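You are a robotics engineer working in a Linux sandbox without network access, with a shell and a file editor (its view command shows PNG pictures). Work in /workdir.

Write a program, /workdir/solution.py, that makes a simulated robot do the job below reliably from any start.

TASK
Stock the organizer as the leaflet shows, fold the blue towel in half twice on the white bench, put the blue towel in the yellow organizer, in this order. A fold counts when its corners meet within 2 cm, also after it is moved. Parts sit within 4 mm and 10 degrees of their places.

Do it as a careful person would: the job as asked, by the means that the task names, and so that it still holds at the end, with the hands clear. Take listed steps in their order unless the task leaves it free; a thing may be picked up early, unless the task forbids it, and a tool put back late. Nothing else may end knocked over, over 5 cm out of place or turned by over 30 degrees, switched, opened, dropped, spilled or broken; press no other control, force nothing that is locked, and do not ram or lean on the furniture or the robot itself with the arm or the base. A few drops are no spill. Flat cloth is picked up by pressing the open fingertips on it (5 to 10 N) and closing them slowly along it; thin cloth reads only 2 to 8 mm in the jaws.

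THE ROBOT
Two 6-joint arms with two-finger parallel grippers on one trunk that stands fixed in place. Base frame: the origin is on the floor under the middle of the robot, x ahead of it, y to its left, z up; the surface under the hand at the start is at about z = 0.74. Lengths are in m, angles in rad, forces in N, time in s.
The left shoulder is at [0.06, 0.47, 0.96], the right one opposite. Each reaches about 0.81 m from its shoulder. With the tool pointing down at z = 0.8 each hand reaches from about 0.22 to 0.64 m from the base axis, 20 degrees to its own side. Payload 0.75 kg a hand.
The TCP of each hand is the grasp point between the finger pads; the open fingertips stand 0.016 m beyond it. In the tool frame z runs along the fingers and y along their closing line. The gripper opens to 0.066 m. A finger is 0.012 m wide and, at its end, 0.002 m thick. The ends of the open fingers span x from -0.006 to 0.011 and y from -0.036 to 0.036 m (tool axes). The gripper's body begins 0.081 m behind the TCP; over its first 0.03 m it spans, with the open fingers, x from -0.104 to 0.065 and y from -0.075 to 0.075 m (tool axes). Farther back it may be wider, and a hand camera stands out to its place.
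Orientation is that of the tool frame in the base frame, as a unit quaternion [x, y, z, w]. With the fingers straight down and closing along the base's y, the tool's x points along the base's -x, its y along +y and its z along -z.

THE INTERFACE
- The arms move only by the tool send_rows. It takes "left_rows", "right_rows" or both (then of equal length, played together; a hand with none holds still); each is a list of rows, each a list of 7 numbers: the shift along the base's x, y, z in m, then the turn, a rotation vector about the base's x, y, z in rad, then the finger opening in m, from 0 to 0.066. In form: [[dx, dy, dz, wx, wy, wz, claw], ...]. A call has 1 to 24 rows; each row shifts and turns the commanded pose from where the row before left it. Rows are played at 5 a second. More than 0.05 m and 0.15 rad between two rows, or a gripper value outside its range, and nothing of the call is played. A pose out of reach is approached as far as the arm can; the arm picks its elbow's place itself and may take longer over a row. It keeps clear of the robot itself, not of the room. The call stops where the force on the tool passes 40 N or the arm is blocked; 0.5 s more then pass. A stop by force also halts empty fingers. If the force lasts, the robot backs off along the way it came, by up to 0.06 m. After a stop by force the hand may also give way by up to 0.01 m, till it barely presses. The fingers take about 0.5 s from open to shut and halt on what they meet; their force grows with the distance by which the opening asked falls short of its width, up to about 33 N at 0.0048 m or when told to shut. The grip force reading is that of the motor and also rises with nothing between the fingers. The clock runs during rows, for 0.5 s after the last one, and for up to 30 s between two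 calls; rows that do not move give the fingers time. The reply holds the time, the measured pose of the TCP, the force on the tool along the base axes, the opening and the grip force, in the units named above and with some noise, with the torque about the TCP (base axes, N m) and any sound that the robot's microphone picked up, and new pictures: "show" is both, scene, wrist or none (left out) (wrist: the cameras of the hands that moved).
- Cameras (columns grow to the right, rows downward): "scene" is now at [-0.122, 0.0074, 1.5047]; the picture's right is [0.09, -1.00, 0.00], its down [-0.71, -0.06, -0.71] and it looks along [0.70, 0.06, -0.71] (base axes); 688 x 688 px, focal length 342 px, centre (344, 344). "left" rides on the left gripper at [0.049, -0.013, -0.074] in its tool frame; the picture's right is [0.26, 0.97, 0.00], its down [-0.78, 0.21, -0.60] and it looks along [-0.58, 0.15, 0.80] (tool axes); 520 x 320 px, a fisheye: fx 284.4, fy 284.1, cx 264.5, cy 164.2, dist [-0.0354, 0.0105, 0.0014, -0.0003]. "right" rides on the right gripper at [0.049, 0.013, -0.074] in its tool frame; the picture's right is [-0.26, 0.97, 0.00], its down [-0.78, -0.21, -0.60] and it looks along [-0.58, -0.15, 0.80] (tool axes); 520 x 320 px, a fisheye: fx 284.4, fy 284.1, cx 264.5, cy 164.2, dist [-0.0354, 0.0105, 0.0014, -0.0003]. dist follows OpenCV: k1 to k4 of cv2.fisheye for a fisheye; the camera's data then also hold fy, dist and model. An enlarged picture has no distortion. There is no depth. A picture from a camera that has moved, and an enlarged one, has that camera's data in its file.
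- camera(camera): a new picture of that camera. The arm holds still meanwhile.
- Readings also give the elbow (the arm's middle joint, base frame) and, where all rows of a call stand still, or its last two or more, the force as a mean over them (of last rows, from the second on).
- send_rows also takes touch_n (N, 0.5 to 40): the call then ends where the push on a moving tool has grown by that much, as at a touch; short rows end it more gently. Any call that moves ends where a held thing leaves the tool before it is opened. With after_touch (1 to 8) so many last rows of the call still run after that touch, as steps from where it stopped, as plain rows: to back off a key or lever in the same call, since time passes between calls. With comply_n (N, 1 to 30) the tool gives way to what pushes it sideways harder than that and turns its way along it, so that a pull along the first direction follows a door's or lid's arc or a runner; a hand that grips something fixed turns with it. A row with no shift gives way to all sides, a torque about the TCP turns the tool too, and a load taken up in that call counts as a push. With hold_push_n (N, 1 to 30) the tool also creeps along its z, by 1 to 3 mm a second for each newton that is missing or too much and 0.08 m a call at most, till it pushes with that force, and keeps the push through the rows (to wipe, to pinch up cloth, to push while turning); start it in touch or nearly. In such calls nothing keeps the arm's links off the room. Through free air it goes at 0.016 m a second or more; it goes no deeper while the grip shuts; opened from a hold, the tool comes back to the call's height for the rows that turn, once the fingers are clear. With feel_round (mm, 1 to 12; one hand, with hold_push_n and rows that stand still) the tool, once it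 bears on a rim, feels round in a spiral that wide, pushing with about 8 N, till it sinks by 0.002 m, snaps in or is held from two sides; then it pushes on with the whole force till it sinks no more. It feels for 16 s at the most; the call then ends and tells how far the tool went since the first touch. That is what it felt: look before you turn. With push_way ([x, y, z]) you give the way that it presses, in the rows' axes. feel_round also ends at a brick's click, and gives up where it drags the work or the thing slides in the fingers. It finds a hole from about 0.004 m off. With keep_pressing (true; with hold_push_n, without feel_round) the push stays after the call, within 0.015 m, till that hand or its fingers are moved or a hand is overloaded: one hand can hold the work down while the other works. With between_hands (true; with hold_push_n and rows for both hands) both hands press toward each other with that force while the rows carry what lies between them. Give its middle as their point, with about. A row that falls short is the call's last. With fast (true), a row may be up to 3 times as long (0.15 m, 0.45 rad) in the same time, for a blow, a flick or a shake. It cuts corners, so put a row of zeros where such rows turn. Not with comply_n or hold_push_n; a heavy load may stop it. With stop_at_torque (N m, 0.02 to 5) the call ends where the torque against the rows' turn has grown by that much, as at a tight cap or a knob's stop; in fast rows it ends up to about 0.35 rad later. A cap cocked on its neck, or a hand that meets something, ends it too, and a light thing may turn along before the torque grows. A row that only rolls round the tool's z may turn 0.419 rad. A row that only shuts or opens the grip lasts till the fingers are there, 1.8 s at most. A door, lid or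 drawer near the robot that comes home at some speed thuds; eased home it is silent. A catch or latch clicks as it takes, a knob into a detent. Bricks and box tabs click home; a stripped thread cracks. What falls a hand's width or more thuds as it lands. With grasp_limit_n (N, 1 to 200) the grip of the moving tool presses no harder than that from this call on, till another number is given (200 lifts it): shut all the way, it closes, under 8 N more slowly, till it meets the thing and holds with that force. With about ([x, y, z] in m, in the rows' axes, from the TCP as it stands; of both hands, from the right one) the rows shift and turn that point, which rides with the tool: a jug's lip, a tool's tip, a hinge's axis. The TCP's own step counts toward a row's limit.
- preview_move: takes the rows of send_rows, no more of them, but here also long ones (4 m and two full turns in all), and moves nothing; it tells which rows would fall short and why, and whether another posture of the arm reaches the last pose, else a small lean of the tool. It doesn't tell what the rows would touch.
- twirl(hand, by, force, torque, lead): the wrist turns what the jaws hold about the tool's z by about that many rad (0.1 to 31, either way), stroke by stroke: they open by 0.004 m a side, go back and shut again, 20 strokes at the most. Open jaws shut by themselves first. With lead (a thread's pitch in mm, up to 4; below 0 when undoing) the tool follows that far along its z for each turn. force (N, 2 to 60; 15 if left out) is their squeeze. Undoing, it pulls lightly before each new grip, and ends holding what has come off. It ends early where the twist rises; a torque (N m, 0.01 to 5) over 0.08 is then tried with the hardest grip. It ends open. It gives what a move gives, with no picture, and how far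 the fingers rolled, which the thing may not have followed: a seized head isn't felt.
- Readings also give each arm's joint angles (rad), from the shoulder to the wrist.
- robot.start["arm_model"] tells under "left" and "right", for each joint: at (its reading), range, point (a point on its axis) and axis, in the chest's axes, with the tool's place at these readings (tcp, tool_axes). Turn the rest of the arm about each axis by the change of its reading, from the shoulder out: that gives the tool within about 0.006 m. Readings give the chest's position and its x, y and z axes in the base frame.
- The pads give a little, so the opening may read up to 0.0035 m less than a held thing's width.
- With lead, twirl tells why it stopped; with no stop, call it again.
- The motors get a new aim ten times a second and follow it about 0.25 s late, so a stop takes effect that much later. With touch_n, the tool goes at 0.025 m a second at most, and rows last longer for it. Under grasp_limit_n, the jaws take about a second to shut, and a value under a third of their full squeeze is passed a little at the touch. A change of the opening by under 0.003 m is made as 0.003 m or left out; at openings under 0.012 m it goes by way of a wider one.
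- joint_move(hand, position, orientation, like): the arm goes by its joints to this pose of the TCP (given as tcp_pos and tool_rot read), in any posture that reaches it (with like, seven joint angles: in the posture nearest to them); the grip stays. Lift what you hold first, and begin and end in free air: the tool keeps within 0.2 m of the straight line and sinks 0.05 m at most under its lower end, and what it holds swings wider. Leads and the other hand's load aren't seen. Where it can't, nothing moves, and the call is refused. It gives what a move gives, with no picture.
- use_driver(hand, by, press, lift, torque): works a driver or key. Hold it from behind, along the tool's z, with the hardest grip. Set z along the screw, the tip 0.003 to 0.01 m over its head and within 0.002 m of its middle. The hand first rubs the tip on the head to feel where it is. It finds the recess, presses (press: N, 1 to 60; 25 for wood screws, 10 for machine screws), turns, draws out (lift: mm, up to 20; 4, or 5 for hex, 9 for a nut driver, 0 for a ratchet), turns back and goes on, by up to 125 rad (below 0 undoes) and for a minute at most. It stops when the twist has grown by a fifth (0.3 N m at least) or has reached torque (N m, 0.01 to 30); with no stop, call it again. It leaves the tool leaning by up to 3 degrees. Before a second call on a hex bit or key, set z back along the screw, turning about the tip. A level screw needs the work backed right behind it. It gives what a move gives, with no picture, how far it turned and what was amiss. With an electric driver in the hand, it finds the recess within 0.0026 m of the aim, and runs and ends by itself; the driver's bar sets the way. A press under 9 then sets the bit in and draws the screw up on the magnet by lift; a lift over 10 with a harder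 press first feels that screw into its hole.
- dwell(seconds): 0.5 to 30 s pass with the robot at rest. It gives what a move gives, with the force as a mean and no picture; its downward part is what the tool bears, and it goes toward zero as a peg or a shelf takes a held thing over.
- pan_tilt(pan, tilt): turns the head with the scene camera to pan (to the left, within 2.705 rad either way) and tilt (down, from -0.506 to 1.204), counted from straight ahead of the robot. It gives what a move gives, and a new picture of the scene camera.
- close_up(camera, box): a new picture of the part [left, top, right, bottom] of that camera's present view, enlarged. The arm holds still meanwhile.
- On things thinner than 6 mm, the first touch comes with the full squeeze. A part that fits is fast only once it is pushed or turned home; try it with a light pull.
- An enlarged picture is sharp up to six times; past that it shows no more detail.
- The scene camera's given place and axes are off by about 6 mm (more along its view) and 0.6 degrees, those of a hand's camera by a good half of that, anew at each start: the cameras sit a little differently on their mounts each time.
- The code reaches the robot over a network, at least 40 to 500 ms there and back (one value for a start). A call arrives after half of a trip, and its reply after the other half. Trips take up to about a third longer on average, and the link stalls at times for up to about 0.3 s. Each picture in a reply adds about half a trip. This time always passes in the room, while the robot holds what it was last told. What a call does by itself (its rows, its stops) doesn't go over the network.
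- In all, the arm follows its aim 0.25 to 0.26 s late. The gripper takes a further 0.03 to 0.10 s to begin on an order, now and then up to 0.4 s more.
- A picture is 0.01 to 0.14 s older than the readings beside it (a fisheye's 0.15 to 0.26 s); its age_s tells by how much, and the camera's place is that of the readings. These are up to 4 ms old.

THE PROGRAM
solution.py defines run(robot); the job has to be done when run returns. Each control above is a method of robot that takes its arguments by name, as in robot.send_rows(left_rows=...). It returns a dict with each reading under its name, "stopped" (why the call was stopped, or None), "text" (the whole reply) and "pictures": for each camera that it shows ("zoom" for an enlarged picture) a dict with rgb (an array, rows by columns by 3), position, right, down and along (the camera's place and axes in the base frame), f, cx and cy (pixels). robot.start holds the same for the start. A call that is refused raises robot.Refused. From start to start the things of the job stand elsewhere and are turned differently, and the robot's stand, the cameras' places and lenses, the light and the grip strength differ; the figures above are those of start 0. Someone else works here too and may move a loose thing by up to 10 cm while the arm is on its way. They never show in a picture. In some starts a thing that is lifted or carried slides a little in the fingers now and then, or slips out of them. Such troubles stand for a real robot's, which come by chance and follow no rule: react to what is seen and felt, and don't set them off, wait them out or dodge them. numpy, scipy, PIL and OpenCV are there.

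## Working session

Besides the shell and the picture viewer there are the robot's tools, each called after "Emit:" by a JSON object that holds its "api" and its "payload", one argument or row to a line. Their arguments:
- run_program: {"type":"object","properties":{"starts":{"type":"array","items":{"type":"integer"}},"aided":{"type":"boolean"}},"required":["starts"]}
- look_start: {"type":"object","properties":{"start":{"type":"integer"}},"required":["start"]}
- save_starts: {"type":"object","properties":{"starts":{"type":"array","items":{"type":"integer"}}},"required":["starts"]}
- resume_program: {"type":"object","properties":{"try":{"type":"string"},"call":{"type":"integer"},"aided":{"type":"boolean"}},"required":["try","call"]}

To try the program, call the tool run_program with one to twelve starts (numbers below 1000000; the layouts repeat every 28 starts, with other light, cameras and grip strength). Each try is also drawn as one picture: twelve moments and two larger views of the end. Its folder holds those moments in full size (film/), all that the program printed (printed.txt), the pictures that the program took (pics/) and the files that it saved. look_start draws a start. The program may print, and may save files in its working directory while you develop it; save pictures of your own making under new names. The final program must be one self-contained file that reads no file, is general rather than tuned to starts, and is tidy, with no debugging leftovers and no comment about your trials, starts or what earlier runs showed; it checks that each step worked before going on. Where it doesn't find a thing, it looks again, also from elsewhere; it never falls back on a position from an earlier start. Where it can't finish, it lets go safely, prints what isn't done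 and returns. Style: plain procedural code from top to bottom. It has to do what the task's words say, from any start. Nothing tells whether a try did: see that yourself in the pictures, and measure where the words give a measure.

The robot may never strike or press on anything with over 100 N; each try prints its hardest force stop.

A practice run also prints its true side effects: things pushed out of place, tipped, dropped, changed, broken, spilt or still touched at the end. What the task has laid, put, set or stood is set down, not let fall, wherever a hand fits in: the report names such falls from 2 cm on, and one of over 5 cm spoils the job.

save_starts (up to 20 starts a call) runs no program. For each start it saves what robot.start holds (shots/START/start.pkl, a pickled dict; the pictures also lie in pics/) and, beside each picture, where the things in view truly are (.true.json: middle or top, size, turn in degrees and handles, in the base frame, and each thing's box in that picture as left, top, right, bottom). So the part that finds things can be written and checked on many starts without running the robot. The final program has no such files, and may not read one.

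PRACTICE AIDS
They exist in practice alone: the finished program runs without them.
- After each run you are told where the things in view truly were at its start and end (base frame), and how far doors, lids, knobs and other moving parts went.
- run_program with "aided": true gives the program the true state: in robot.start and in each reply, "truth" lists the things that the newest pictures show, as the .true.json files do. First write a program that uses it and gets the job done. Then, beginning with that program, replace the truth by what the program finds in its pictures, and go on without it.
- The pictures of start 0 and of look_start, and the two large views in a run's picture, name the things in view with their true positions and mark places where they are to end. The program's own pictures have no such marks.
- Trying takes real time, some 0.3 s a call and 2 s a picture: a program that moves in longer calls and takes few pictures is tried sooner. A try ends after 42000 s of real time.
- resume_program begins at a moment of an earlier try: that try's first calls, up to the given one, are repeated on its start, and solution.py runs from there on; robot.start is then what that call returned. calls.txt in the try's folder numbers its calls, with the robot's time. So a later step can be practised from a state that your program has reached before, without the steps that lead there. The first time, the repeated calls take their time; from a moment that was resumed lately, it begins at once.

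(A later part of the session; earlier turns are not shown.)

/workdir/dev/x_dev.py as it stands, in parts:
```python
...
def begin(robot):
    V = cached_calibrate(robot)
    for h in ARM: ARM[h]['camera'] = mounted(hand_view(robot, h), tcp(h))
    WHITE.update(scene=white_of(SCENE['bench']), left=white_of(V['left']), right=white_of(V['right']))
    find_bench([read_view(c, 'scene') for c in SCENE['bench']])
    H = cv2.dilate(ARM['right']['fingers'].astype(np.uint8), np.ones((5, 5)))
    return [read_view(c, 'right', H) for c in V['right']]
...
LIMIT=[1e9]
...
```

```bash
cd /workdir; cat dev/p4_towel.py dev/x_dev.py dev/x_fold.py dev/e9.py dev/b.sh dev/mock.py
```

```text
# ---------------------------------------------------------------- seeing the towel

TOWEL = np.array([0.33, 0.295])
CLOTH = BENCH + 0.002
ROOM = {}


def is_blue(rgb):
    colour = cv2.GaussianBlur(rgb.astype(np.float32), (0, 0), 0.7)
    return (colour[..., 2] > 1.25 * colour[..., 0] + 4) & (colour[..., 2] > 1.05 * colour[..., 1])


def survey_room(organizer):
    """Finds the bench's near and left edges."""
    grid = level_grid((0.55, 0.55), 0.42, 0.004)
    colour = sample(SCENE['bench'][0], grid).astype(np.float32) + 1
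    grey = colour.mean(2)
    pale = (np.ptp(colour, axis=2) < 0.33 * colour.max(2)) & (grey > 20)
    white = pale & (grey > 0.72 * np.percentile(grey[pale], 70)) | is_blue(colour)
    seen = grey > 1
    rows = white[:, 30:110].sum(1) > 0.5 * seen[:, 30:110].sum(1)
    columns = white[70:150].sum(0) > 0.5 * seen[70:150].sum(0)
    ROOM['near'] = grid[np.flatnonzero(~rows[:90]).max(initial=0) + 1, 0, 0]
    ROOM['left'] = grid[0, 80 + np.flatnonzero(~columns[80:]).min(initial=len(columns) - 81), 1]
    ROOM['organizer'] = organizer
    ROOM['right'] = organizer['middle'][1] + np.abs(rot_z(organizer['yaw'])[1, :2]) @ [0.165, 0.128]


def room_at(points):
    """How far points are inside the free part of the bench."""
    x, y = points[..., 0], points[..., 1]
    leaflet = np.maximum(y - ROOM['right'] - 0.05, 0.62 - x)
    return np.min([x - ROOM['near'], ROOM['left'] - y, organizer_gap(points), leaflet], axis=0)


def towel_outline(camera):
    """The outline of the towel on the bench, counterclockwise in steps of 2 mm."""
    grid = level_grid((0.55, 0.42), 0.48, 0.001, CLOTH)
    blue = cv2.morphologyEx(is_blue(sample(camera, grid)).astype(np.uint8), cv2.MORPH_CLOSE, np.ones((3, 3)))
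    contours = cv2.findContours(blue, cv2.RETR_EXTERNAL, cv2.CHAIN_APPROX_NONE)[0]
    contour = max(contours, key=cv2.contourArea, default=None)
    if contour is None or cv2.contourArea(contour) < 4000:
        return None
    points = grid[contour[:, 0, 1], contour[:, 0, 0], :2]
    points = (np.roll(points, 1, 0) + points + np.roll(points, -1, 0)) / 3
    if area_of(points) < 0:
        points = points[::-1]
    along = np.r_[0, np.cumsum(norm(np.diff(points, axis=0)))]
    return np.column_stack([np.interp(np.arange(0, along[-1], 0.002), along, points[:, k]) for k in (0, 1)])


def cross(a, b):
    return a[..., 0] * b[..., 1] - a[..., 1] * b[..., 0]


def area_of(outline):
    return cross(outline, np.roll(outline, -1, 0)).sum() / 2


def centre_of(outline):
    ahead = np.roll(outline, -1, 0)
    return cross(outline, ahead) @ (outline + ahead) / (6 * area_of(outline))


def outline_corners(outline):
    """The points of the outline that can be taken between the fingers, with how much each is like a true corner."""
    ahead, behind = np.roll(outline, -14, 0) - outline, np.roll(outline, 14, 0) - outline
    angles = np.arctan2(cross(ahead, behind), (ahead * behind).sum(1)) % (2 * np.pi)
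    found = []
    for index in np.argsort(angles):
        if angles[index] > 2.45:
            break
        if any(norm(outline[index] - other['point']) < 0.04 for other in found):
            continue
        straight = []
        for way in (1, -1):
            side = outline[(index + way * np.arange(2, 160)) % len(outline)]
            lengths = [n for n in range(8, 158, 6) if np.abs(cross(side[:n] - side[0], unit(side[n] - side[0]))).max() < 0.004]
            straight.append(0.002 * max(lengths, default=4))
        square = np.exp(-((angles[index] - np.pi / 2) / 0.6) ** 2)
        found.append({'point': outline[index], 'inward': unit(unit(ahead[index]) + unit(behind[index])),
                      'angle': angles[index], 'straight': straight,
                      'quality': square * (0.4 + 0.3 * sum(min(length / 0.15, 1) for length in straight))})
    return found


def look_at_towel(robot):
    """Takes the hand out of the way and returns the scene camera's view and the towel's outline."""
    position, axes = tcp('left')
    move_through(robot, 'left', [(at(position, max(position[2], 0.86)), axes), parked('left')], 0.048)
    middle = at(ROOM.get('towel', (0.52, 0.4)), CLOTH)
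    for half in (0.25, 0.36, 0.5):
        camera = scene_zoom(robot, middle, half)
        outline = towel_outline(camera)
        if outline is not None:
            middle = at(centre_of(outline), CLOTH)
            pixels = project(camera, np.column_stack([outline, np.full(len(outline), CLOTH)]))
            if pixels.min() > 4 and (pixels.max(0) < np.subtract(camera['rgb'].shape[1::-1], 5)).all():
                ROOM['towel'] = middle[:2]
                return camera, outline
    raise GiveUp('the towel is not to be seen')


# ---------------------------------------------------------------- handling cloth

def tips_at(point, yaw, lean=0.0):
    """The left hand's pose with its fingertips level and at a point, leaning as little as its reach allows."""
    outward = np.sign(heading(yaw) @ (point - SHOULDER['left'])[:2])
    for tilt in lean + outward * np.arange(0, 0.72, 0.03):
        axes = tool(yaw, tilt)
        position = point - axes @ [0.0025 + 0.006 * np.clip(tilt / 0.1, -1, 1), 0, TIP]
        if reaches('left', position - 0.008 * UP, axes):
            return position, axes
    return None


def within_reach(points, yaws):
    """A quick form of tips_at for many points."""
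    out = points - SHOULDER['left'][:2]
    along = np.abs(out[..., 0] * np.cos(yaws) + out[..., 1] * np.sin(yaws))
    across = np.sqrt(np.maximum(norm(out) ** 2 - along ** 2, 0))
    return (np.hypot(np.maximum(along - 0.125, 0), across) < REACH - 0.015) & (norm(out) > 0.2)


def easy_yaw(point, yaw):
    """Of the two yaws with the same closing line, the one nearer to the arm's own bearing."""
    outward = bearing(point[:2] - SHOULDER['left'][:2])
    return outward + wrap(2 * (yaw - outward)) / 2


def pinch(robot, point, yaw, opening=OPEN, force=7):
    """Presses the open fingertips down round a point and closes them. Tells whether they hold cloth."""
    creep = 0.004 * unit(point - SHOULDER['left'][:2])
    pose = tips_at(at(point - creep, CLOTH), yaw)
    if pose is None:
        return False
    position, axes = pose
    move_through(robot, 'left', [(at(position, 0.84), axes)], 0.048, grip=opening)
    near = (position + 0.008 * UP, axes)
    follow(robot, {'left': line('left', tcp('left'), near, 0.03) + line('left', near, (position - 0.004 * UP, axes), 0.006)})
    hold_still(robot, 'left', [opening] * 3 + list(np.linspace(opening, 0, 6)[1:]) + [0], hold_push_n=force)
    ARM['left']['slack'][1] = 1
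    move(robot, 'left', position + 0.012 * UP, axes, 0.008)
    return ARM['left']['width'] > 0.0008


def let_go(robot, opening=0.03):
    hold_still(robot, 'left', [opening])


def trail(hitch, body, way, lengths):
    """A flat thing is dragged by a point, its middle lying at body from there. Returns its turn and its travel."""
    arm = 1.2 * norm(body)
    before = wrap(bearing(-body) - way)
    after = 2 * np.arctan(np.tan(before / 2) * np.exp(-lengths / arm))
    travel = lengths + arm * np.log(np.cos(before / 2) ** 2 / np.cos(after / 2) ** 2)
    return after - before, travel


def possible_drags(hull, centre, corner):
    """For each drag by this corner that the room allows: its end, the towel's turn and the towel's travel."""
    point, lengths, drags = corner['point'], np.arange(0.04, 0.42, 0.03), []
    grasp = point + 0.024 * corner['inward']
    yaw = easy_yaw(grasp, bearing(corner['inward']))
    if not within_reach(grasp, yaw) or organizer_gap(grasp) < 0.05 or room_at(grasp) < 0.015:
        return drags
    least = min(room_at(hull).min() - 0.01, 0.0)
    for way in bearing(point - centre) + np.radians(np.arange(-90, 91, 15)):
        turns, travels = trail(grasp, centre - grasp, way, lengths)
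        ends = grasp + lengths[:, None] * heading(way)
        c, s = np.cos(turns)[:, None], np.sin(turns)[:, None]
        x, y = (hull - grasp).T
        hulls = ends[:, None] + np.stack([c * x - s * y, s * x + c * y], -1)
        fine = (room_at(hulls).min(1) > least - 0.02) & (room_at(ends) > 0.035) & within_reach(ends, yaw + turns)
        fine &= organizer_gap(ends) > 0.075
        for k in range(np.argmin(np.r_[fine, False])):
            drags.append({'grasp': grasp, 'yaw': yaw, 'end': ends[k], 'turn': turns[k], 'travel': travels[k], 'way': way,
                          'hull': hulls[k], 'body': centre - grasp})
    return drags


def carried(drag, points):
    return drag['end'] + (points - drag['grasp']) @ rot_z(drag['turn'])[:2, :2].T


def plan_drag(outline, history):
    """The drag that pulls out the most cloth, also counting the best one that it leaves room for."""
    hull = cv2.convexHull(outline.astype(np.float32))[:, 0]
    hull = cv2.approxPolyDP(hull, 0.006, True)[:, 0].astype(float)
    centre, corners = centre_of(outline), outline_corners(outline)
    for corner in corners:
        out = unit(corner['point'] - centre)
        corner['short'] = max(norm(TOWEL) - np.ptp(hull @ out), 0)
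        stale = sum(weight * max(out @ way, 0) ** 4 for way, weight in history)
        corner['worth'] = corner['quality'] / (1 + 3 * stale)

    def gain(corner, drag):
        return corner['worth'] * min(drag['travel'], 1.6 * corner['short'] + 0.02, 0.28) * (1 - 0.25 * abs(drag['turn']))

    best = (0, None)
    for corner in corners:
        drags = sorted(possible_drags(hull, centre, corner), key=lambda drag: -gain(corner, drag))
        for drag in drags[:12] + drags[12::6]:
            later = [0]
            for other in corners:
                if other is not corner and other['worth'] > 0.3 * max(c['worth'] for c in corners):
                    moved = dict(other, point=carried(drag, other['point']), inward=rot_z(drag['turn'])[:2, :2] @ other['inward'])
                    later += [gain(other, d) for d in possible_drags(drag['hull'], carried(drag, centre), moved)]
            score = gain(corner, drag) + 0.6 * max(later) + 0.1 * min(room_at(drag['hull']).min(), 0)
            if score > best[0]:
                best = (score, drag)
    return best[1]


def drag_towel(robot, drag):
    if not pinch(robot, drag['grasp'], drag['yaw']):
        let_go(robot)
        return False
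    length, path = norm(drag['end'] - drag['grasp']), []
    for gone in np.linspace(0, length, int(length / 0.025) + 2)[1:]:
        turn = trail(drag['grasp'], drag['body'], drag['way'], gone)[0]
        height = CLOTH + min(0.012, 0.004 + 0.2 * (length - gone))
        path.append(tips_at(at(drag['grasp'] + gone * heading(drag['way']), height), drag['yaw'] + turn))
    follow(robot, {'left': [pose for pose in path if pose is not None]})
    let_go(robot)
    ROOM['towel'] = carried(drag, drag['grasp'] + drag['body'])
    return True

import pickle, os, time, json
LOG=[]; TRUTH={}
_note=note
def note(reply):
    if reply.get('truth'):
        for t in reply['truth']:
            if 'nipple' not in t['name'] and 'centre' in t: TRUTH[t['name']]=t
        TRUTH['all']=reply['truth']
    if 'time' in reply: TRUTH['time']=reply['time']
    return _note(reply)
def log(*a):
    with open('log.txt','a') as f: print('%.0f'%TRUTH.get('time',0),*a,file=f)
np.set_printoptions(precision=4,suppress=True,linewidth=200)
def start_no(): return int(os.getcwd().split('start')[-1].split('_')[0])
def cached_calibrate(robot):
    note(robot.start); fn='/workdir/cache/cal%d.pkl'%start_no()
    if os.path.exists(fn):
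        follow(robot, {hand: line(hand, tcp(hand), parked(hand), 0.045) for hand in ARM})
        pic = note(robot.pan_tilt(pan=0.08, tilt=0.85))['pictures']['scene']
        A,S,V=pickle.load(open(fn,'rb')); SCENE.update(S); SCENE['picture']=pic
        for h in ARM: ARM[h]['error']=A[h]['error']; ARM[h]['fingers']=A[h]['fingers']
        return V
    t0=time.time(); V=calibrate(robot); log('cal',time.time()-t0,[len(V[h]) for h in V],SCENE['error'],[ARM[h]['error'] for h in ARM])
    pickle.dump((ARM,SCENE,V),open(fn,'wb')); pickle.dump(TRUTH,open(fn.replace('cal','truth'),'wb'))
    follow(robot, {hand: line(hand, tcp(hand), (tcp(hand)[0]+[0,0,0.1],tool(0)), 0.045) for hand in ARM})
    follow(robot, {hand: line(hand, tcp(hand), parked(hand), 0.045) for hand in ARM})
    return V
def corners(): return np.array(TRUTH['blue towel']['own_corners'])

_send=send
def send(robot,commands,grips,**o):
    r=_send(robot,commands,grips,**o)
    if r['stopped']: log('  STOP',r['stopped'][:90])
    return r
SHOT=[0]
def snap(cam,tag,arrows=(),mid=(0.54,0.48),half=0.34):
    g=level_grid(mid,half,0.001,0.743); im=sample(cam,g)[::-1,::-1,::-1].copy()
    px=lambda q:(int((mid[1]+half-q[1])*1e3),int((mid[0]+half-q[0])*1e3))
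    for k,p in enumerate(corners()):
        u=px(on_level(cam['pos'],unit(p-cam['pos']),0.743))
        cv2.circle(im,u,3,(0,0,255),1); cv2.putText(im,'%d:%d'%(k,round((p[2]-0.74)*1e3)),(u[0]+5,u[1]),0,0.7,(0,0,255),2)
    for a,b in arrows: cv2.arrowedLine(im,px(a),px(b),(0,160,0),2,tipLength=0.08)
    cv2.putText(im,'s%d.%d %s %.2f'%(start_no(),SHOT[0],tag,TRUTH['blue towel']['lies_open']),(5,36),0,1.2,(0,100,0),3)
    cv2.imwrite('top%02d.png'%SHOT[0],im); pickle.dump((cam,TRUTH['blue towel']),open('top%02d.pkl'%SHOT[0],'wb')); SHOT[0]+=1
    log('TOP',SHOT[0]-1,tag,TRUTH['blue towel']['lies_open'],corners().ravel())
def truth_box():
    o=TRUTH['yellow organizer']; a=np.radians(o['yaw']+90)
    return {'middle':np.array(o['centre'][:2]),'yaw':a}
KEPT=[0]
def keep(tag,hand,view,nipple,held=None):
    cam={k:v for k,v in view.items() if k not in('colour','classes')}
    pickle.dump(dict(tag=tag,hand=hand,cam=cam,mount=ARM[hand]['camera']|{'rgb':None},pose=tcp(hand),width=ARM[hand]['width'],k=NIPPLES.index(nipple) if False else [n is nipple for n in NIPPLES].index(True),held=held,nipples=[dict(n) for n in NIPPLES],org=ORGANIZER['pose'],white=dict(WHITE),truth=TRUTH.get('all')),open('k%03d_%s.pkl'%(KEPT[0],tag),'wb')); KEPT[0]+=1
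def log_truth():
    out=[]
    for n in NIPPLES:
        T=[t for t in TRUTH.get('all',[]) if t['name'].startswith(n['kind']) and abs(t['size'][2]-n['length'])<0.003]
        out.append(n['state'][:2]+(':%d/%d'%(1e3*norm(np.array(T[0]['centre'])-n['middle']),T[0]['tilt']) if T and n['middle'] is not None else ''))
    log('TRUTH',*out)
def begin(robot):
    V = cached_calibrate(robot)
    for h in ARM: ARM[h]['camera'] = mounted(hand_view(robot, h), tcp(h))
    WHITE.update(scene=white_of(SCENE['bench']), left=white_of(V['left']), right=white_of(V['right']))
    find_bench([read_view(c, 'scene') for c in SCENE['bench']])
    H = cv2.dilate(ARM['right']['fingers'].astype(np.uint8), np.ones((5, 5)))
    return [read_view(c, 'right', H) for c in V['right']]
def keep_views(views):
    pickle.dump(dict(views=[{k:v for k,v in w.items() if k not in('colour','classes')}|{'seen':w['colour'][...,3]>0.5} for w in views],nipples=[dict(n) for n in NIPPLES],org=ORGANIZER['pose'],white=dict(WHITE),top=dict(TOP),truth=TRUTH.get('all')),open('s%03d.pkl'%KEPT[0],'wb'))
def experiment(robot): pass
LIMIT=[1e9]
_follow=follow
def follow(robot,paths,grip=None,**o):
    if TRUTH.get('time',0)>LIMIT[0]: LIMIT[0]=1e9; raise GiveUp('time limit')
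    return _follow(robot,paths,grip,**o)

def tips():
    p, a = tcp('left'); return p + a @ [0.0025, 0, TIP]
def variant():
    q = json.load(open('/workdir/dev/queue.json')); v = q.pop(0)
    if '/tmp/mock' not in os.getcwd(): json.dump(q, open('/workdir/dev/queue.json', 'w'))
    log('VARIANT', v); return v
def resumed(robot):
    note(robot.start); A, S, V = pickle.load(open('/workdir/cache/cal%d.pkl' % start_no(), 'rb')); SCENE.update(S)
    for h in ARM: ARM[h]['error'] = A[h]['error']; ARM[h]['fingers'] = A[h]['fingers']
    TRUTH.update({k: v for k, v in pickle.load(open('/workdir/cache/truth%d.pkl' % start_no(), 'rb')).items() if k not in TRUTH})
    note(robot.dwell(seconds=0.5)); survey_room(truth_box())
def nearest_corner(outline, p):
    return min(outline_corners(outline), key=lambda c: norm(c['point'] - p[:2]))
OFFS = []
def tc(): return corners() + (at(np.median(OFFS, 0), 0) if OFFS else 0)
def learn_offset(outline):
    for p in corners():
        c = nearest_corner(outline, p)
        if p[2] < 0.7425 and abs(c['angle'] - 1.57) < 0.25 and norm(c['point'] - p[:2]) < 0.018: OFFS.append(c['point'] - 0.002 * c['inward'] - p[:2])
def mm(v, d=0): return ((np.asarray(v) * 1e3).round(d) if d else (np.asarray(v) * 1e3).round().astype(int)).ravel().tolist()
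def best_way(point, bis, spread=0.8):
    def cost(w):
        p = tips_at(at(point, CLOTH), easy_yaw(point, bearing(w) + np.pi / 2))
        return 9 if p is None else np.arccos(-p[1][2, 2]) + 0.3 * np.arccos(min(1, w @ bis))
    return min([rot_z(a * spread)[:2, :2] @ bis for a in (0, 0.4, -0.4, 0.7, -0.7, 1, -1)], key=cost)
def nip(robot, inner, way, opening=0.04, force=7, yaw=None, z=CLOTH):
    """inner finger on inner; way = from the outer to the inner finger. Returns yaw."""
    yaw = easy_yaw(inner, bearing(way) + np.pi / 2) if yaw is None else yaw
    pose = tips_at(at(inner - opening / 2 * way, z), yaw)
    if pose is None: log('  unreachable'); return None
    position, axes = pose
    move_through(robot, 'left', [(at(position, 0.83), axes), (position + 0.04 * UP, axes)], 0.048, grip=opening, show='wrist')
    move(robot, 'left', position + 0.010 * UP, axes, 0.02)
    err = at(tcp('left')[0] - position, 0)
    follow(robot, {'left': line('left', tcp('left'), (position - 0.004 * UP - 0.5 * err, axes), 0.007)})
    hold_still(robot, 'left', [opening] * 2 + [0.66 * opening, 0.33 * opening, 0], hold_push_n=force)
    p, a = tcp('left'); ARM['left']['slack'][1] = 1
    move(robot, 'left', at(p, position[2] + 0.012), axes, 0.008, grip=0, show='wrist')
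    k = np.argmin(norm(tc() - tips())); log('   nip w', ARM['left']['width'], 'corner', k, mm(tc()[k] - tips()), 'err', mm(err), 'tilt %.2f' % np.arccos(-axes[2, 2]))
    if ARM['left']['width'] > 0.0008: return yaw
    let_go(robot); move(robot, 'left', at(p, 0.81), axes)
def lead_cloth(robot, points, yaw0, yaw1, step=0.025, **o):
    pts = np.vstack([tips(), points]); s = np.r_[0, np.cumsum(norm(np.diff(pts, axis=0)))]
    path = [tips_at(np.array([np.interp(t * s[-1], s, pts[:, k]) for k in range(3)]), yaw0 + t * (yaw1 - yaw0)) for t in np.linspace(0, 1, int(max(s[-1] / step, abs(yaw1 - yaw0) / 0.13)) + 2)[1:]]
    if any(p is None for p in path): log('   path out of reach', sum(p is None for p in path), len(path))
    path = [p for p in path if p is not None]
    if path: follow(robot, {'left': path}, **o)
def release(robot, opening=0.02, **o):
    hold_still(robot, 'left', [opening]); p, a = tcp('left'); move(robot, 'left', p + 0.04 * UP, a, 0.02, **o)
def fit_rect(outline, anchors=()):
    best = (-9e9,)
    for ang in np.radians(np.arange(0, 180, 1.5)):
        R = rot_z(ang)[:2, :2]; L = outline[::3] @ R; lo, hi = L.min(0), L.max(0)
        for x0 in (lo[0] + 0.002, hi[0] - 0.002 - TOWEL[0]):
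            for y0 in (lo[1] + 0.002, hi[1] - 0.002 - TOWEL[1]):
                mid = np.array([x0, y0]) + TOWEL / 2; d = (np.abs(L - mid) - TOWEL / 2).max(1)
                box = (mid + TOWEL / 2 * [[-1, -1], [1, -1], [1, 1], [-1, 1]]) @ R.T
                sc = np.exp(-(d / 0.008) ** 2).sum() - (d > 0.012).sum() - sum(400 * min(norm(box - a).min(), 0.08) for a in anchors)
                if sc > best[0]: best = (sc, box)
    return best[1]

_seat = seat; DROPPED = []
def seat(robot, hand, nipple, held, axes):
    k = [n is nipple for n in NIPPLES].index(True)
    if k in {3: (4, 10), 4: (1, 7), 9: (11,)}.get(start_no(), ()) and k not in DROPPED:
        DROPPED.append(k); p, A = tcp(hand); foot = point_of(hand, foot_of(nipple, held)); lift(robot, hand, 0.02)
        A2 = A @ rot_y(0.55 if A[2, 2] < -0.95 else 0.55); move(robot, hand, foot + 0.014 * UP - A2 @ foot_of(nipple, held), A2); log('DROP')
        hold_still(robot, hand, [OPEN] * 4); return let_go_of(robot, hand, nipple, 'lost')
    return _seat(robot, hand, nipple, held, axes)
def run(robot):
    views = begin(robot)
    try: stock_organizer(robot, views)
    except GiveUp as e: log('GIVEUP', e)
    log_truth(); keep('final', 'right', scene_look(robot, (0.5, -0.1), 0.35), NIPPLES[0])
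    pickle.dump((ARM, SCENE, NIPPLES, ORGANIZER, LEAFLET, TOP, WHITE), open('state.pkl', 'wb'))
#!/bin/bash
# b.sh expfile : build solution.py from the parts + dev helpers + experiment
cd /workdir; cat dev/p[0-8]_*.py dev/x_*.py dev/$1 > solution.py
# mock.py start : dry-runs solution.py with a kinematic robot and stored pictures (catches python errors / row limits)
import sys,os,pickle,json,runpy,copy,glob,numpy as np,cv2
from scipy.spatial.transform import Rotation as Rot
s=int(sys.argv[1]); S=pickle.load(open(f'/workdir/shots/{s}/start.pkl','rb'))
S['truth']=json.load(open(f'/workdir/shots/{s}/pics/000_scene.true.json'))['things']+[{'name':'yellow organizer','top':[0.5,0,0.744],'yaw':-90}]
class Refused(Exception): pass
class Robot:
    Refused=Refused
    def __init__(s):
        s.start=S; s.t=0; s.n=0; s.pics=0
        s.P={h:[np.array(S[h+'_tcp_pos']),Rot.from_quat(S[h+'_tool_rot']),0.066] for h in('left','right')}
    def reply(s,show=()):
        s.n+=1
        if s.n>3000: raise SystemExit('too many calls')
        r={k:v for k,v in S.items() if k!='pictures'}; r.update(time=s.t,stopped=None,text='',pictures={})
        for h,(p,R,g) in s.P.items(): r.update({h+'_tcp_pos':list(p),h+'_tool_rot':list(R.as_quat()),h+'_grip_width':max(g,float(os.environ.get('W',0.002)))})
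        for c in show:
            P=dict(S['pictures'][c]); s.pics+=1
            if c!='scene':
                M=s.P[c][1]*Rot.from_quat(S[c+'_tool_rot']).inv()
                P['position']=s.P[c][0]+M.apply(np.array(P['position'])-S[c+'_tcp_pos'])
                for k in('right','down','along'): P[k]=M.apply(np.array(P[k]))
            r['pictures'][c]=P
        return r
    def send_rows(s,left_rows=None,right_rows=None,show=None,fast=False,**kw):
        bad=set(kw)-{'touch_n','hold_push_n','feel_round','grasp_limit_n','comply_n','push_way','after_touch','about','keep_pressing'}; assert not bad,bad
        json.dumps([left_rows,right_rows,kw]); hs=[]
        for h,rows in(('left',left_rows),('right',right_rows)):
            if rows is None: continue
            assert 1<=len(rows)<=24; hs.append(h); k=3 if fast else 1
            for r in rows:
                assert np.linalg.norm(r[:3])<=0.05*k and np.linalg.norm(r[3:6])<=0.15*k and 0<=r[6]<=0.066,r
                s.P[h]=[s.P[h][0]+r[:3],Rot.from_rotvec(r[3:6])*s.P[h][1],r[6]]
            n=len(rows)
        s.t+=0.2*n+0.8
        return s.reply({None:[],'none':[],'wrist':hs,'scene':['scene'],'both':hs+['scene']}[show])
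    def pan_tilt(s,pan,tilt): return s.reply(['scene'])
    def camera(s,camera): return s.reply([camera])
    def dwell(s,seconds): s.t+=seconds; return s.reply()
    def close_up(s,camera,box):
        P=s.reply([camera])['pictures'][camera]; l,t,r,b=box; assert r>l>=0 and b>t>=0,box
        N=688 if camera=='scene' else 520; k=N/max(r-l,b-t)
        P['rgb']=cv2.resize(P['rgb'][t:b,l:r],None,fx=k,fy=k,interpolation=cv2.INTER_CUBIC); P.update(f=P['f']*k,cx=(P['cx']-l)*k,cy=(P['cy']-t)*k); P.pop('dist',None); P.pop('fy',None)
        return {'pictures':{'zoom':P},'stopped':None,'text':'','truth':S['truth']}
d=f'/tmp/mock/999_start{s}'; os.system(f'rm -rf {d}; mkdir -p {d}'); os.chdir(d)
R=Robot(); runpy.run_path('/workdir/solution.py')['run'](R); print('mock ok: calls',R.n,'sim s',round(R.t),'pics',R.pics)
```

```bash
cd /workdir; cat dev/cloth.py dev/c1.py dev/e5.py
```

```text
# local cloth model (dev only): XPBD grid with plastic hinges, bench + self friction. z=0 is the bench.
import sys; sys.path.insert(0,'/workdir/dev')
import numpy as np,cv2,jit
SRC='''
cnt=0
for b in range(NB):
    c=0.0*G
    for k in range(BL[b,0],BL[b,1]):
        q=(X[T[k,0]]+X[T[k,1]]+X[T[k,2]])*0.33333333
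        TC[k]=q
        c+=q
    BC[b]=c*BW[b]
for i in range(N):
    p=X[i]
    for b in range(NB):
        d=p-BC[b]
        if dot(d,d)<BR2:
            for k in range(BL[b,0],BL[b,1]):
                d=p-TC[k]
                if dot(d,d)<TR2 and cnt<19000:
                    q=U[i]-TU[k]
                    if dot(q,q)>NEAR2:
                        p0=X[T[k,0]]
                        e1=X[T[k,1]]-p0
                        e2=X[T[k,2]]-p0
                        n=cross(e1,e2)
                        nn=1.0/dot(n,n)
                        d=p-p0
                        h=dot(d,n)*sqrt(nn)
                        u=dot(cross(d,e2),n)*nn
                        v=dot(cross(e1,d),n)*nn
                        if h*h<0.000036 and u>-0.25 and v>-0.25 and u+v<1.25:
                            C[cnt,0]=i
                            C[cnt,1]=k
                            S[cnt]=1.0
                            if h<0.0:
                                S[cnt]=-1.0
                            cnt+=1
for it in range(SUB):
    for i in range(N):
        p=X[i]
        X[i]=p+((p-X0[i])*DAMP+G)*W[i]+PV[i]
        X0[i]=p
    for k in range(NH):
        a=H[k,0]
        b=H[k,1]
        i=H[k,2]
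        j=H[k,3]
        e1=X0[b]-X0[a]
        ca=X0[i]-X0[a]
        da=X0[j]-X0[a]
        n=cross(e1,ca)
        m=cross(da,e1)
        ee=dot(e1,e1)
        el=sqrt(ee)
        nn=1.0/sqrt(dot(n,n)+0.000000001)
        mm=1.0/sqrt(dot(m,m)+0.000000001)
        n=n*nn
        m=m*mm
        h=dot(cross(m,n),e1)/(el*sqrt(0.5+0.5*dot(n,m)+0.0001))
        if (h-HP[k])*(h-HP[k])>4.0:
            h=HP[k]
        d=h-H0[k]
        u=min(max(d,-HY[k]),HY[k])
        H0[k]+=(d-u)*FLOW
        f=HK[k]*(d+ELAS*h+BD*(h-HP[k]))*el
        HP[k]=h
        n=n*(nn*f)
        m=m*(mm*f)
        u=dot(ca,e1)/ee
        v=dot(da,e1)/ee
        q=n*u+m*v
        X[i]-=n*W[i]
        X[j]-=m*W[j]
        X[b]+=q*W[b]
        X[a]+=(n+m-q)*W[a]
    for k in range(NE):
        a=E[k,0]
        b=E[k,1]
        d=X[b]-X[a]
        d=d*((1.0-L[k]/sqrt(dot(d,d)))*K[k]/(W[a]+W[b]+0.000001))
        X[a]+=d*W[a]
        X[b]-=d*W[b]
    for j in range(cnt):
        i=C[j,0]
        k=C[j,1]
        a=T[k,0]
        b=T[k,1]
        g=T[k,2]
        p0=X[a]
        e1=X[b]-p0
        e2=X[g]-p0
        n=cross(e1,e2)
        nn=1.0/dot(n,n)
        d=X[i]-p0
        m=n*(sqrt(nn)*S[j])
        h=THICK-dot(d,m)
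        if h>0.0 and h<0.006:
            u=dot(cross(d,e2),n)*nn
            v=dot(cross(e1,d),n)*nn
            f=1.0-u-v
            if u>-0.06 and v>-0.06 and f>-0.06:
                h=min(h,0.0002)
                q=X[i]-X0[i]-(p0-X0[a])*f-(X[b]-X0[b])*u-(X[g]-X0[g])*v
                q-=m*dot(q,m)
                q=(m*h-q*min(1.0,MUC*h/sqrt(dot(q,q)+1e-24)))/(W[i]+f*f*W[a]+u*u*W[b]+v*v*W[g]+0.2)
                X[i]+=q*W[i]
                X[a]-=q*(f*W[a])
                X[b]-=q*(u*W[b])
                X[g]-=q*(v*W[g])
    for i in range(N):
        h=0.001-zof(X[i])
        if h>0.0:
            q=(X[i]-X0[i])*XY
            X[i]+=(Z*h-q*min(1.0,MUB*h/sqrt(dot(q,q)+1e-24)))*W[i]
'''
class Cloth:
    def __init__(s,nx=21,ny=19,size=(0.333,0.297),dt=0.001,**par):
        s.nx,s.ny,s.dt=nx,ny,dt; B=s.B=jit.Block(); N=nx*ny; I=np.arange(N).reshape(nx,ny); s.I=I; s.h=h=size[0]/(nx-1)
        s.U=np.stack(np.meshgrid(np.linspace(-.5,.5,nx)*size[0],np.linspace(-.5,.5,ny)*size[1],[0.001],indexing='ij'),-1).reshape(N,3)
        T=[];BL=[]
        for bi in range(0,nx-1,3):
            for bj in range(0,ny-1,3):
                n0=len(T)
                for i in range(bi,min(bi+3,nx-1)):
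                    for j in range(bj,min(bj+3,ny-1)):
                        a,b,c,d=I[i,j],I[i+1,j],I[i+1,j+1],I[i,j+1]; T+=[(a,b,c),(a,c,d)] if (i+j)%2==0 else [(a,b,d),(b,c,d)]
                BL.append((n0,len(T)))
        s.T=T=np.array(T); opp={(t[k],t[(k+1)%3]):t[(k+2)%3] for t in T for k in range(3)}
        H=np.array([(a,b,c,opp[b,a]) for (a,b),c in opp.items() if a<b and (b,a) in opp]); s.H=H
        r=np.random.RandomState(0); pair=lambda A,Bb:np.stack([A.ravel(),Bb.ravel()],1)
        E=np.vstack([pair(I[:-1,:-1],I[1:,1:]),pair(I[1:,:-1],I[:-1,1:]),pair(I[0:-1:2],I[1::2]),pair(I[1:-1:2],I[2::2]),pair(I[:,0:-1:2],I[:,1::2]),pair(I[:,1:-1:2],I[:,2::2])]); s.nd=2*(nx-1)*(ny-1)
        def put(name,v,ints=False):
            v=np.asarray(v); a=B.new(name,len(v),v.shape[1] if ints else 0)
            if ints: a[:]=v
            elif v.ndim==1: a[:]=v[:,None]
            else: a[:,:3]=v
            return a
        s.X=put('X',s.U); s.X0=put('X0',s.U); put('U',s.U); put('TU',s.U[T].mean(1)); put('TC',s.U[T].mean(1)); put('T',T,1); put('BL',BL,1); put('BC',np.zeros((len(BL),3))); put('BW',[1/(b-a) for a,b in BL])
        s.W=put('W',np.ones(N)); s.PV=put('PV',np.zeros((N,3))); put('H',H,1); put('E',E,1); put('L',np.linalg.norm(s.U[E[:,0]]-s.U[E[:,1]],axis=1)); s.K=put('K',np.ones(len(E)))
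        s.H0,s.HP,s.HK,s.HY=[put(n,np.zeros(len(H))) for n in('H0','HP','HK','HY')]; B.new('C',20000,2); B.new('S',20000)
        put('G',[[0,0,-9.81*dt*dt]]); put('Z',[[0,0,1.]]); put('XY',[[1.,1,0]]); s.P={n:put(n,[0.]) for n in('DAMP','MUB','MUC','THICK','FLOW','BD','ELAS')}
        s.run=B.compile(SRC,N=N,NB=len(BL),NH=len(H),NE=len(E),SUB=int(round(0.01/dt)),BR2=(2.2*h+0.008)**2,TR2=(0.85*h+0.004)**2,NEAR2=(1.15*h)**2)
        s.cor=np.array([I[0,0],I[-1,0],I[-1,-1],I[0,-1]]); s.set(**par); s.pins=np.zeros(0,int)
    def set(s,Lb=0.02,mub=0.35,muc=0.8,drag=2.0,shear=0.1,yld=40.,flow=20.,bd=0.004,elas=0.0,thick=0.002):
        el=np.linalg.norm(s.U[s.H[:,0]]-s.U[s.H[:,1]],axis=1); A=s.h*(s.U[1,1]-s.U[0,1])
        s.HK[:]=(9.81*Lb**3/(1+elas)*el**2/A/A*s.dt**2)[:,None]; s.HY[:]=(yld*A/el)[:,None]; s.K[:s.nd]=shear
        for k,v in dict(DAMP=1-drag*s.dt,MUB=mub,MUC=muc,THICK=thick,FLOW=flow*s.dt,BD=bd/s.dt,ELAS=elas).items(): s.P[k][:]=v
    @property
    def x(s): return s.X[:,:3]
    def get(s): return s.X.copy(),s.H0.copy(),s.HP.copy()
    def load(s,st): s.X[:],s.H0[:],s.HP[:]=st; s.X0[:]=s.X; s.pin([])
    def flat(s,mid=(0,0),yaw=0):
        c,n=np.cos(yaw),np.sin(yaw); s.X[:,:3]=s.U@np.array([[c,n,0],[-n,c,0],[0,0,1]])+[*mid,0]; s.X0[:]=s.X; s.H0[:]=0; s.HP[:]=0; s.pin([])
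    def pin(s,idx): s.pins=np.array(idx,int); s.W[:]=1; s.W[s.pins]=0; s.PV[:]=0
    def step(s,goal=None):
        if len(s.pins): s.PV[s.pins,:3]=0 if goal is None else (goal-s.x[s.pins])*s.dt/0.01
        s.run()
    def wait(s,t):
        for _ in range(int(t*100)): s.step()
    def area(s):
        m=np.zeros((400,400),np.uint8); P=(((s.x[:,:2]-s.x[:,:2].mean(0))/0.0015+200)*16).astype(np.int32)
        for t in P[s.T]: cv2.fillConvexPoly(m,t,1,8,4)
        return (m.sum()-0.5*len(max(cv2.findContours(m,0,1)[0],key=len)))*0.0015**2/(0.333*0.297)
    def draw(s,size=220,mid=None,half=0.3,el=1.57,az=0.0,text=''):
        x=s.x-[*(s.x[:,:2].mean(0) if mid is None else mid),0]; im=np.full((size,size,3),235,np.uint8)
        f=np.array([np.cos(az)*np.cos(el),np.sin(az)*np.cos(el),-np.sin(el)]); r=np.array([np.sin(az),-np.cos(az),0]); d=np.cross(f,r)
        px=np.stack([x@r,x@d],1)*size/2/half+size/2; n=np.cross(x[s.T[:,1]]-x[s.T[:,0]],x[s.T[:,2]]-x[s.T[:,0]]); n/=np.linalg.norm(n,axis=1)[:,None]
        front=n@f<0; sh=0.45+0.55*np.clip((n*np.where(front,1,-1)[:,None])@[0.45,0.45,0.77],0,1); col=np.where(front[:,None],[230,150,90],[90,170,240])*sh[:,None]
        P=(px*16).astype(np.int32)[s.T]
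        for k in np.argsort(-(x@f)[s.T].mean(1)): cv2.fillConvexPoly(im,P[k],col[k].tolist(),8,4)
        I=s.I; cv2.polylines(im,[(px[np.r_[I[:,0],I[-1],I[::-1,-1],I[0,::-1]]]*16).astype(np.int32)],True,(60,60,60),1,cv2.LINE_AA,4)
        for k,c in enumerate(s.cor): cv2.putText(im,str(k),tuple(px[c].astype(int).tolist()),0,0.4,(0,0,220),1)
        cv2.putText(im,text,(2,12),0,0.42,(0,90,0),1); return im
def sheet(ims,cols,fn='/workdir/view/a.png'):
    ims=ims+[ims[0]*0]*(-len(ims)%cols); cv2.imwrite(fn,np.vstack([np.hstack(ims[i:i+cols]) for i in range(0,len(ims),cols)]))
from cloth import *
import time
ims=[]
for Lb in (0.012,0.02,0.03):
    c=Cloth(Lb=Lb); c.flat(); c.wait(0.1); c.pin([c.cor[0]]); A,D=c.x[c.cor[0]].copy(),c.x[c.cor[1]].copy(); t0=time.time()
    for k in range(1,301):
        t=k/300; c.step(A+t*(D-A)+[0,0,0.003+0.15*(1-abs(2*t-1))])
        if k%60==0: ims.append(c.draw(el=0.8,mid=(0,0)))
    c.pin([]); c.wait(0.5); print(time.time()-t0,c.x[c.cor].round(3).tolist(),c.area()); ims.append(c.draw(mid=(0,0)))
sheet(ims,6)

def untuck(robot, outline, goal, mode):
    k = np.argmin(norm(outline - goal)); p = outline[k]; w = norm(p - goal)
    t = unit(outline[(k + 12) % len(outline)] - outline[k - 12]); way = np.array([-t[1], t[0]])
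    h = np.clip(w + 0.04, 0.08, 0.16); a, b = [(0.5, 0.5), (0.8, 1.0), (0.3, 0.9)][mode]
    log('  untuck', mm(p), 'w', mm(w), 'mode', mode); way2 = best_way(p, way, 0.5)
    yaw = nip(robot, p + 0.032 * way, way2, OPEN)
    if yaw is None: return
    g = tips()[:2]
    lead_cloth(robot, [at(g + a * h * way, CLOTH + h)], yaw, yaw, show='both'); log('   up', mm(tc()))
    lead_cloth(robot, [at(g + b * h * way, CLOTH + 0.015)], yaw, yaw); release(robot, 0.04)
def pull(robot, p, bis, goal, out, extra):
    way = best_way(p, bis); yaw = nip(robot, p + 0.019 * bis, way)
    if yaw is None: return
    g = tips()[:2]; e = goal + extra * out; d = norm(goal - g); h = 0.012 + 0.5 * d * (d > 0.03)
    y1 = yaw + wrap(2 * (bearing(best_way(e, -out)) - bearing(way))) / 2
    lead_cloth(robot, [at(0.6 * g + 0.4 * goal, CLOTH + h), at(goal, CLOTH + 0.012 + 0.15 * d), at(e, CLOTH + 0.006)], yaw, y1); release(robot)
def flatten(robot, s):
    history = []
    for it in range(11):
        cam, outline = look_at_towel(robot); learn_offset(outline); A = area_of(outline) / TOWEL.prod(); T = tc()
        seen = on_level(cam['pos'], unit(T - cam['pos']), CLOTH)[:, :2]
        near = [nearest_corner(outline, p) for p in seen]; free = [norm(c['point'] - p) < 0.014 and c['angle'] < 2.1 for c, p in zip(near, seen)]
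        if A < 0.58 or sum(free) < 2:
            d = plan_drag(outline, history); snap(cam, 'drag', [] if d is None else [(d['grasp'], d['end'])])
            if d is None: return False
            ok = drag_towel(robot, d); M = rot_z(d['turn'] if ok else 0)[:2, :2]
            history = [(M @ w, 0.55 * k) for w, k in history] + [(M @ unit(-d['body']), 1.0)]; continue
        box = fit_rect(outline, T[free, :2]); mid = box.mean(0)
        box = min([np.roll(box[::w], r, 0) for r in range(4) for w in (1, -1)], key=lambda b: (norm(b - T[:, :2]) * (0.3 + np.array(free))).sum())
        gap = norm(box - T[:, :2]); log('area %.2f' % A, 'free', np.array(free) * 1, 'gap', mm(gap), 'room', mm(room_at(box)))
        if all(free) and gap.max() < 0.014 and A > 0.955: snap(cam, 'flat'); return True
        hidden = [k for k in range(4) if not free[k] and T[k, 2] < 0.7425 and cv2.pointPolygonTest(outline.astype(np.float32), tuple(map(float, T[k, :2])), True) > 0.006]
        loose = [k for k in range(4) if k not in hidden and gap[k] > 0.035]
        if hidden and not loose:
            k = max(hidden, key=lambda k: gap[k]); snap(cam, 'untuck', [(box[k], mid)]); untuck(robot, outline, box[k], s % 3)
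        else:
            k = max([k for k in range(4) if k not in hidden], key=lambda k: gap[k] + 0.05 * norm(T[k, :2] - mid) * 0)
            out = unit(box[k] - mid); extra = 0.04
            while extra > 0 and (room_at(box[k] + extra * out) < 0.02 or norm(box[k] + extra * out - SHOULDER['left'][:2]) > 0.68): extra -= 0.01
            snap(cam, 'pull', [(T[k, :2], box[k] + extra * out)])
            pull(robot, T[k, :2], near[k]['inward'] if free[k] else unit(T[:, :2].mean(0) - T[k, :2]), box[k], out, extra)
    cam, outline = look_at_towel(robot); snap(cam, 'end'); return False
def hem_dirs(j, other):
    T = tc()[:, :2]; ex = unit(T[other] - T[j]); ey = np.array([-ex[1], ex[0]])
    return ex, ey * np.sign(ey @ (np.array(TRUTH['blue towel']['centre'][:2]) - T[j]))
def lay(robot, k, j, other, bis, first, slope, peel, opening=0.04):
    T = tc(); way = best_way(T[k, :2], bis)
    for t in range(2):
        yaw = nip(robot, tc()[k, :2] + (0.018 + 0.003 * t) * bis, way, opening)
        if yaw is not None: break
    else: return
    ex, u = hem_dirs(j, other); g = tips()[:2]; L = norm(tc()[j, :2] - g)
    y1 = yaw + wrap(bearing(best_way(tc()[j, :2], unit(ex + u))) - bearing(-way if first else way)); out = bearing(tc()[j, :2] - SHOULDER['left'][:2])
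    if abs(y1 - out) > 2.6: y1 -= np.sign(y1 - out) * np.pi
    h = 0.46 * L if first else peel
    if first: lead_cloth(robot, [at(g + 0.5 * (tc()[j, :2] - g), CLOTH + h)], yaw, (yaw + y1) / 2, show='both'); yaw = (yaw + y1) / 2
    else: lead_cloth(robot, [at(g + 0.5 * h * u, CLOTH + h)], yaw, yaw, show='both')
    log('    top', mm(tc()))
    for z in ([0.9 * h, 0.6 * h, 0.3 * h, 0.007] if first else [h, 0.5 * h, 0.007]):
        ex, u = hem_dirs(j, other)
        lead_cloth(robot, [at(tc()[j, :2] + slope * (z - 0.007) * u + 0.002 * (ex + u), CLOTH + z)], yaw, y1, show='both' if z > 0.05 else 'wrist'); yaw = y1
        log('    z', mm(z), mm(tc()))
    release(robot, show='wrist')
def fold(robot, s):
    T = tc()[:, :2]; opts = []
    for a in range(4):
        for w in (1, -1):
            A, B, C, D = [(a + w * i) % 4 for i in range(4)]; u = unit(T[D] - T[A]); S = SHOULDER['left'][:2]
            later = np.array([T[D] + 0.06 * u, T[C] - 0.03 * u, (T[A] + T[D]) / 2 + 0.04 * unit(T[A] - T[B])])
            cost = sum(3 * max(norm(p - S) - 0.58, 0) for p in (T[A], later[0], later[1])) + 3 * np.maximum(0.02 - room_at(later), 0).sum() + 0.5 * norm(T[D] - T[A])
            opts.append((cost, A, B, C, D))
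    cost, A, B, C, D = min(opts); log('FOLD', cost, A, B, C, D); slope = [0.3, 0.6][s % 2]
    lay(robot, A, D, C, unit(unit(T[B] - T[A]) + unit(T[D] - T[A])), True, slope, 0)
    for it in range(5):
        cam, outline = look_at_towel(robot); T = tc(); gaps = norm(T[[A, B]] - T[[D, C]]); log('GAPS', mm(gaps)); snap(cam, 'g%d,%d' % tuple(mm(gaps)))
        if gaps.max() < 0.013 or it == 4: break
        k, j, o, m = (A, D, C, B) if gaps[0] > gaps[1] else (B, C, D, A)
        ex = unit(T[m, :2] - T[k, :2]); u = hem_dirs(j, o)[1]; ey = np.array([-ex[1], ex[0]]); ey *= np.sign(ey @ u)
        lay(robot, k, j, o, unit(ex + ey), False, slope, np.clip(0.04 + gaps.max() * 0.8, 0.05, 0.12), 0.032)
    if gaps.max() > 0.022: return
    T = tc()[:, :2]; S = SHOULDER['left'][:2]
    if norm(T[D] - S) > norm(T[C] - S): A, B, C, D = B, A, D, C
    ex, u = hem_dirs(D, C); bis = unit(ex + u); p = (T[A] + T[D]) / 2; way = best_way(p, bis)
    yaw = nip(robot, p + 0.026 * bis, way, 0.056)
    if yaw is None: return
    g = tips()[:2]; L = norm(T[C] - g); y1 = yaw + wrap(bearing(best_way(T[C], unit(u - ex))) - bearing(-way)); out = bearing(T[C] - S)
    if abs(y1 - out) > 2.6: y1 -= np.sign(y1 - out) * np.pi
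    lead_cloth(robot, [at((g + T[C]) / 2, CLOTH + 0.46 * L)], yaw, (yaw + y1) / 2, show='both'); yaw = (yaw + y1) / 2; log('    top', mm(tc()))
    for z in (0.12, 0.08, 0.04, 0.012):
        e = tc()[[B, C], :2].mean(0); back = unit(np.array(TRUTH['blue towel']['centre'][:2]) - e); back = unit(rot_z(0.42 * np.sign(cross(u, -ex)))[:2, :2] @ back)
        lead_cloth(robot, [at(e + slope * (z - 0.012) * back + 0.006 * unit(u - ex), CLOTH + z)], yaw, y1, show='wrist'); yaw = y1; log('    z', mm(z), mm(tc()))
    release(robot, show='wrist'); cam, outline = look_at_towel(robot); T = tc(); gap = norm(T[:, None] - T[None]).max(); log('ALL', mm(gap)); snap(cam, 'all%d' % mm(gap)[0])
def run(robot):
    cached_calibrate(robot); s = start_no(); survey_room(truth_box())
    if flatten(robot, s) or '/tmp/mock' in os.getcwd(): fold(robot, s)
```

```bash
cd /workdir; sed -i 's/    views = begin(robot)\n    try/XX/' dev/e9.py; python3 - <<'E'
s=open('dev/e9.py').read()
s=s.replace("    views = begin(robot)\n","    views = begin(robot); LIMIT[0] = 620\n")
open('dev/e9.py','w').write(s)
E
dev/b.sh e9.py; time W=0.021 timeout 500 python3 dev/mock.py 3; tail -30 /tmp/mock/999_start3/log.txt | cut -c1-200; for s in 0 8; do tail -1 runs/022_start$s/log.txt; done; ls runs | tail -20
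```

```text
mock ok: calls 75 sim s 80 pics 54
73   look 0.07 [-0.3, -2.0]
73 SEARCH
80    check 2 in brass nipple 0.72
80    check 2.5 in brass nipple 0.80
80    check 3 in brass nipple 0.75
80    check 3.5 in brass nipple 0.72
80    check 4 in brass nipple 0.71
80    check 1.5 in black nipple 0.71
80    check 2 in black nipple 0.45
80    check 2.5 in black nipple 0.50
80    check 3 in black nipple 0.47
80    check 3.5 in black nipple 0.51
80    check 4 in black nipple 0.49
80 TRUTH lo:213/0 lo:301/0 lo:345/0 lo:277/0 lo:239/0 lo:485/0 lo:5/0 lo:5/0 lo:5/0 lo:6/0 lo:5/0 lo:6/0
80 NOPLAN 1.5 in brass nipple
80 SEARCH
80    check 2 in brass nipple 0.72
80    check 2.5 in brass nipple 0.80
80    check 3 in brass nipple 0.75
80    check 3.5 in brass nipple 0.72
80    check 4 in brass nipple 0.71
80    check 1.5 in black nipple 0.71
80    check 2 in black nipple 0.45
80    check 2.5 in black nipple 0.50
80    check 3 in black nipple 0.47
80    check 3.5 in black nipple 0.51
80    check 4 in black nipple 0.49
80 TRUTH lo:169/0 lo:301/0 lo:345/0 lo:277/0 lo:239/0 lo:485/0 lo:5/0 lo:5/0 lo:5/0 lo:6/0 lo:5/0 lo:6/0
80 GIVEUP the 1.5 in brass nipple could not be put into its hole
80 TRUTH lo:169/0 lo:301/0 lo:345/0 lo:277/0 lo:239/0 lo:485/0 lo:5/0 lo:5/0 lo:5/0 lo:6/0 lo:5/0 lo:6/0
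425 TRUTH se:8/0 se:8/0 se:8/0 se:8/0 se:9/0 se:8/0 se:8/0 se:7/0 se:9/0 se:7/0 se:8/0 se:8/0
852 TRUTH lo:513/0 se:10/0 se:9/0 se:8/0 se:6/0 se:4/0 se:10/0 se:10/0 se:9/0 se:7/0 se:7/0 se:4/0
018_start6
018_start7
018_start8
019_start0
019_start5
019_start7
019_start8
020_start0
020_start1
020_start7
021_start0
021_start1
021_start2
021_start7
022_start0
022_start3
022_start4
022_start6
022_start8
022_start9
real	2m40.202s
user	2m42.034s
sys	0m2.565s
```

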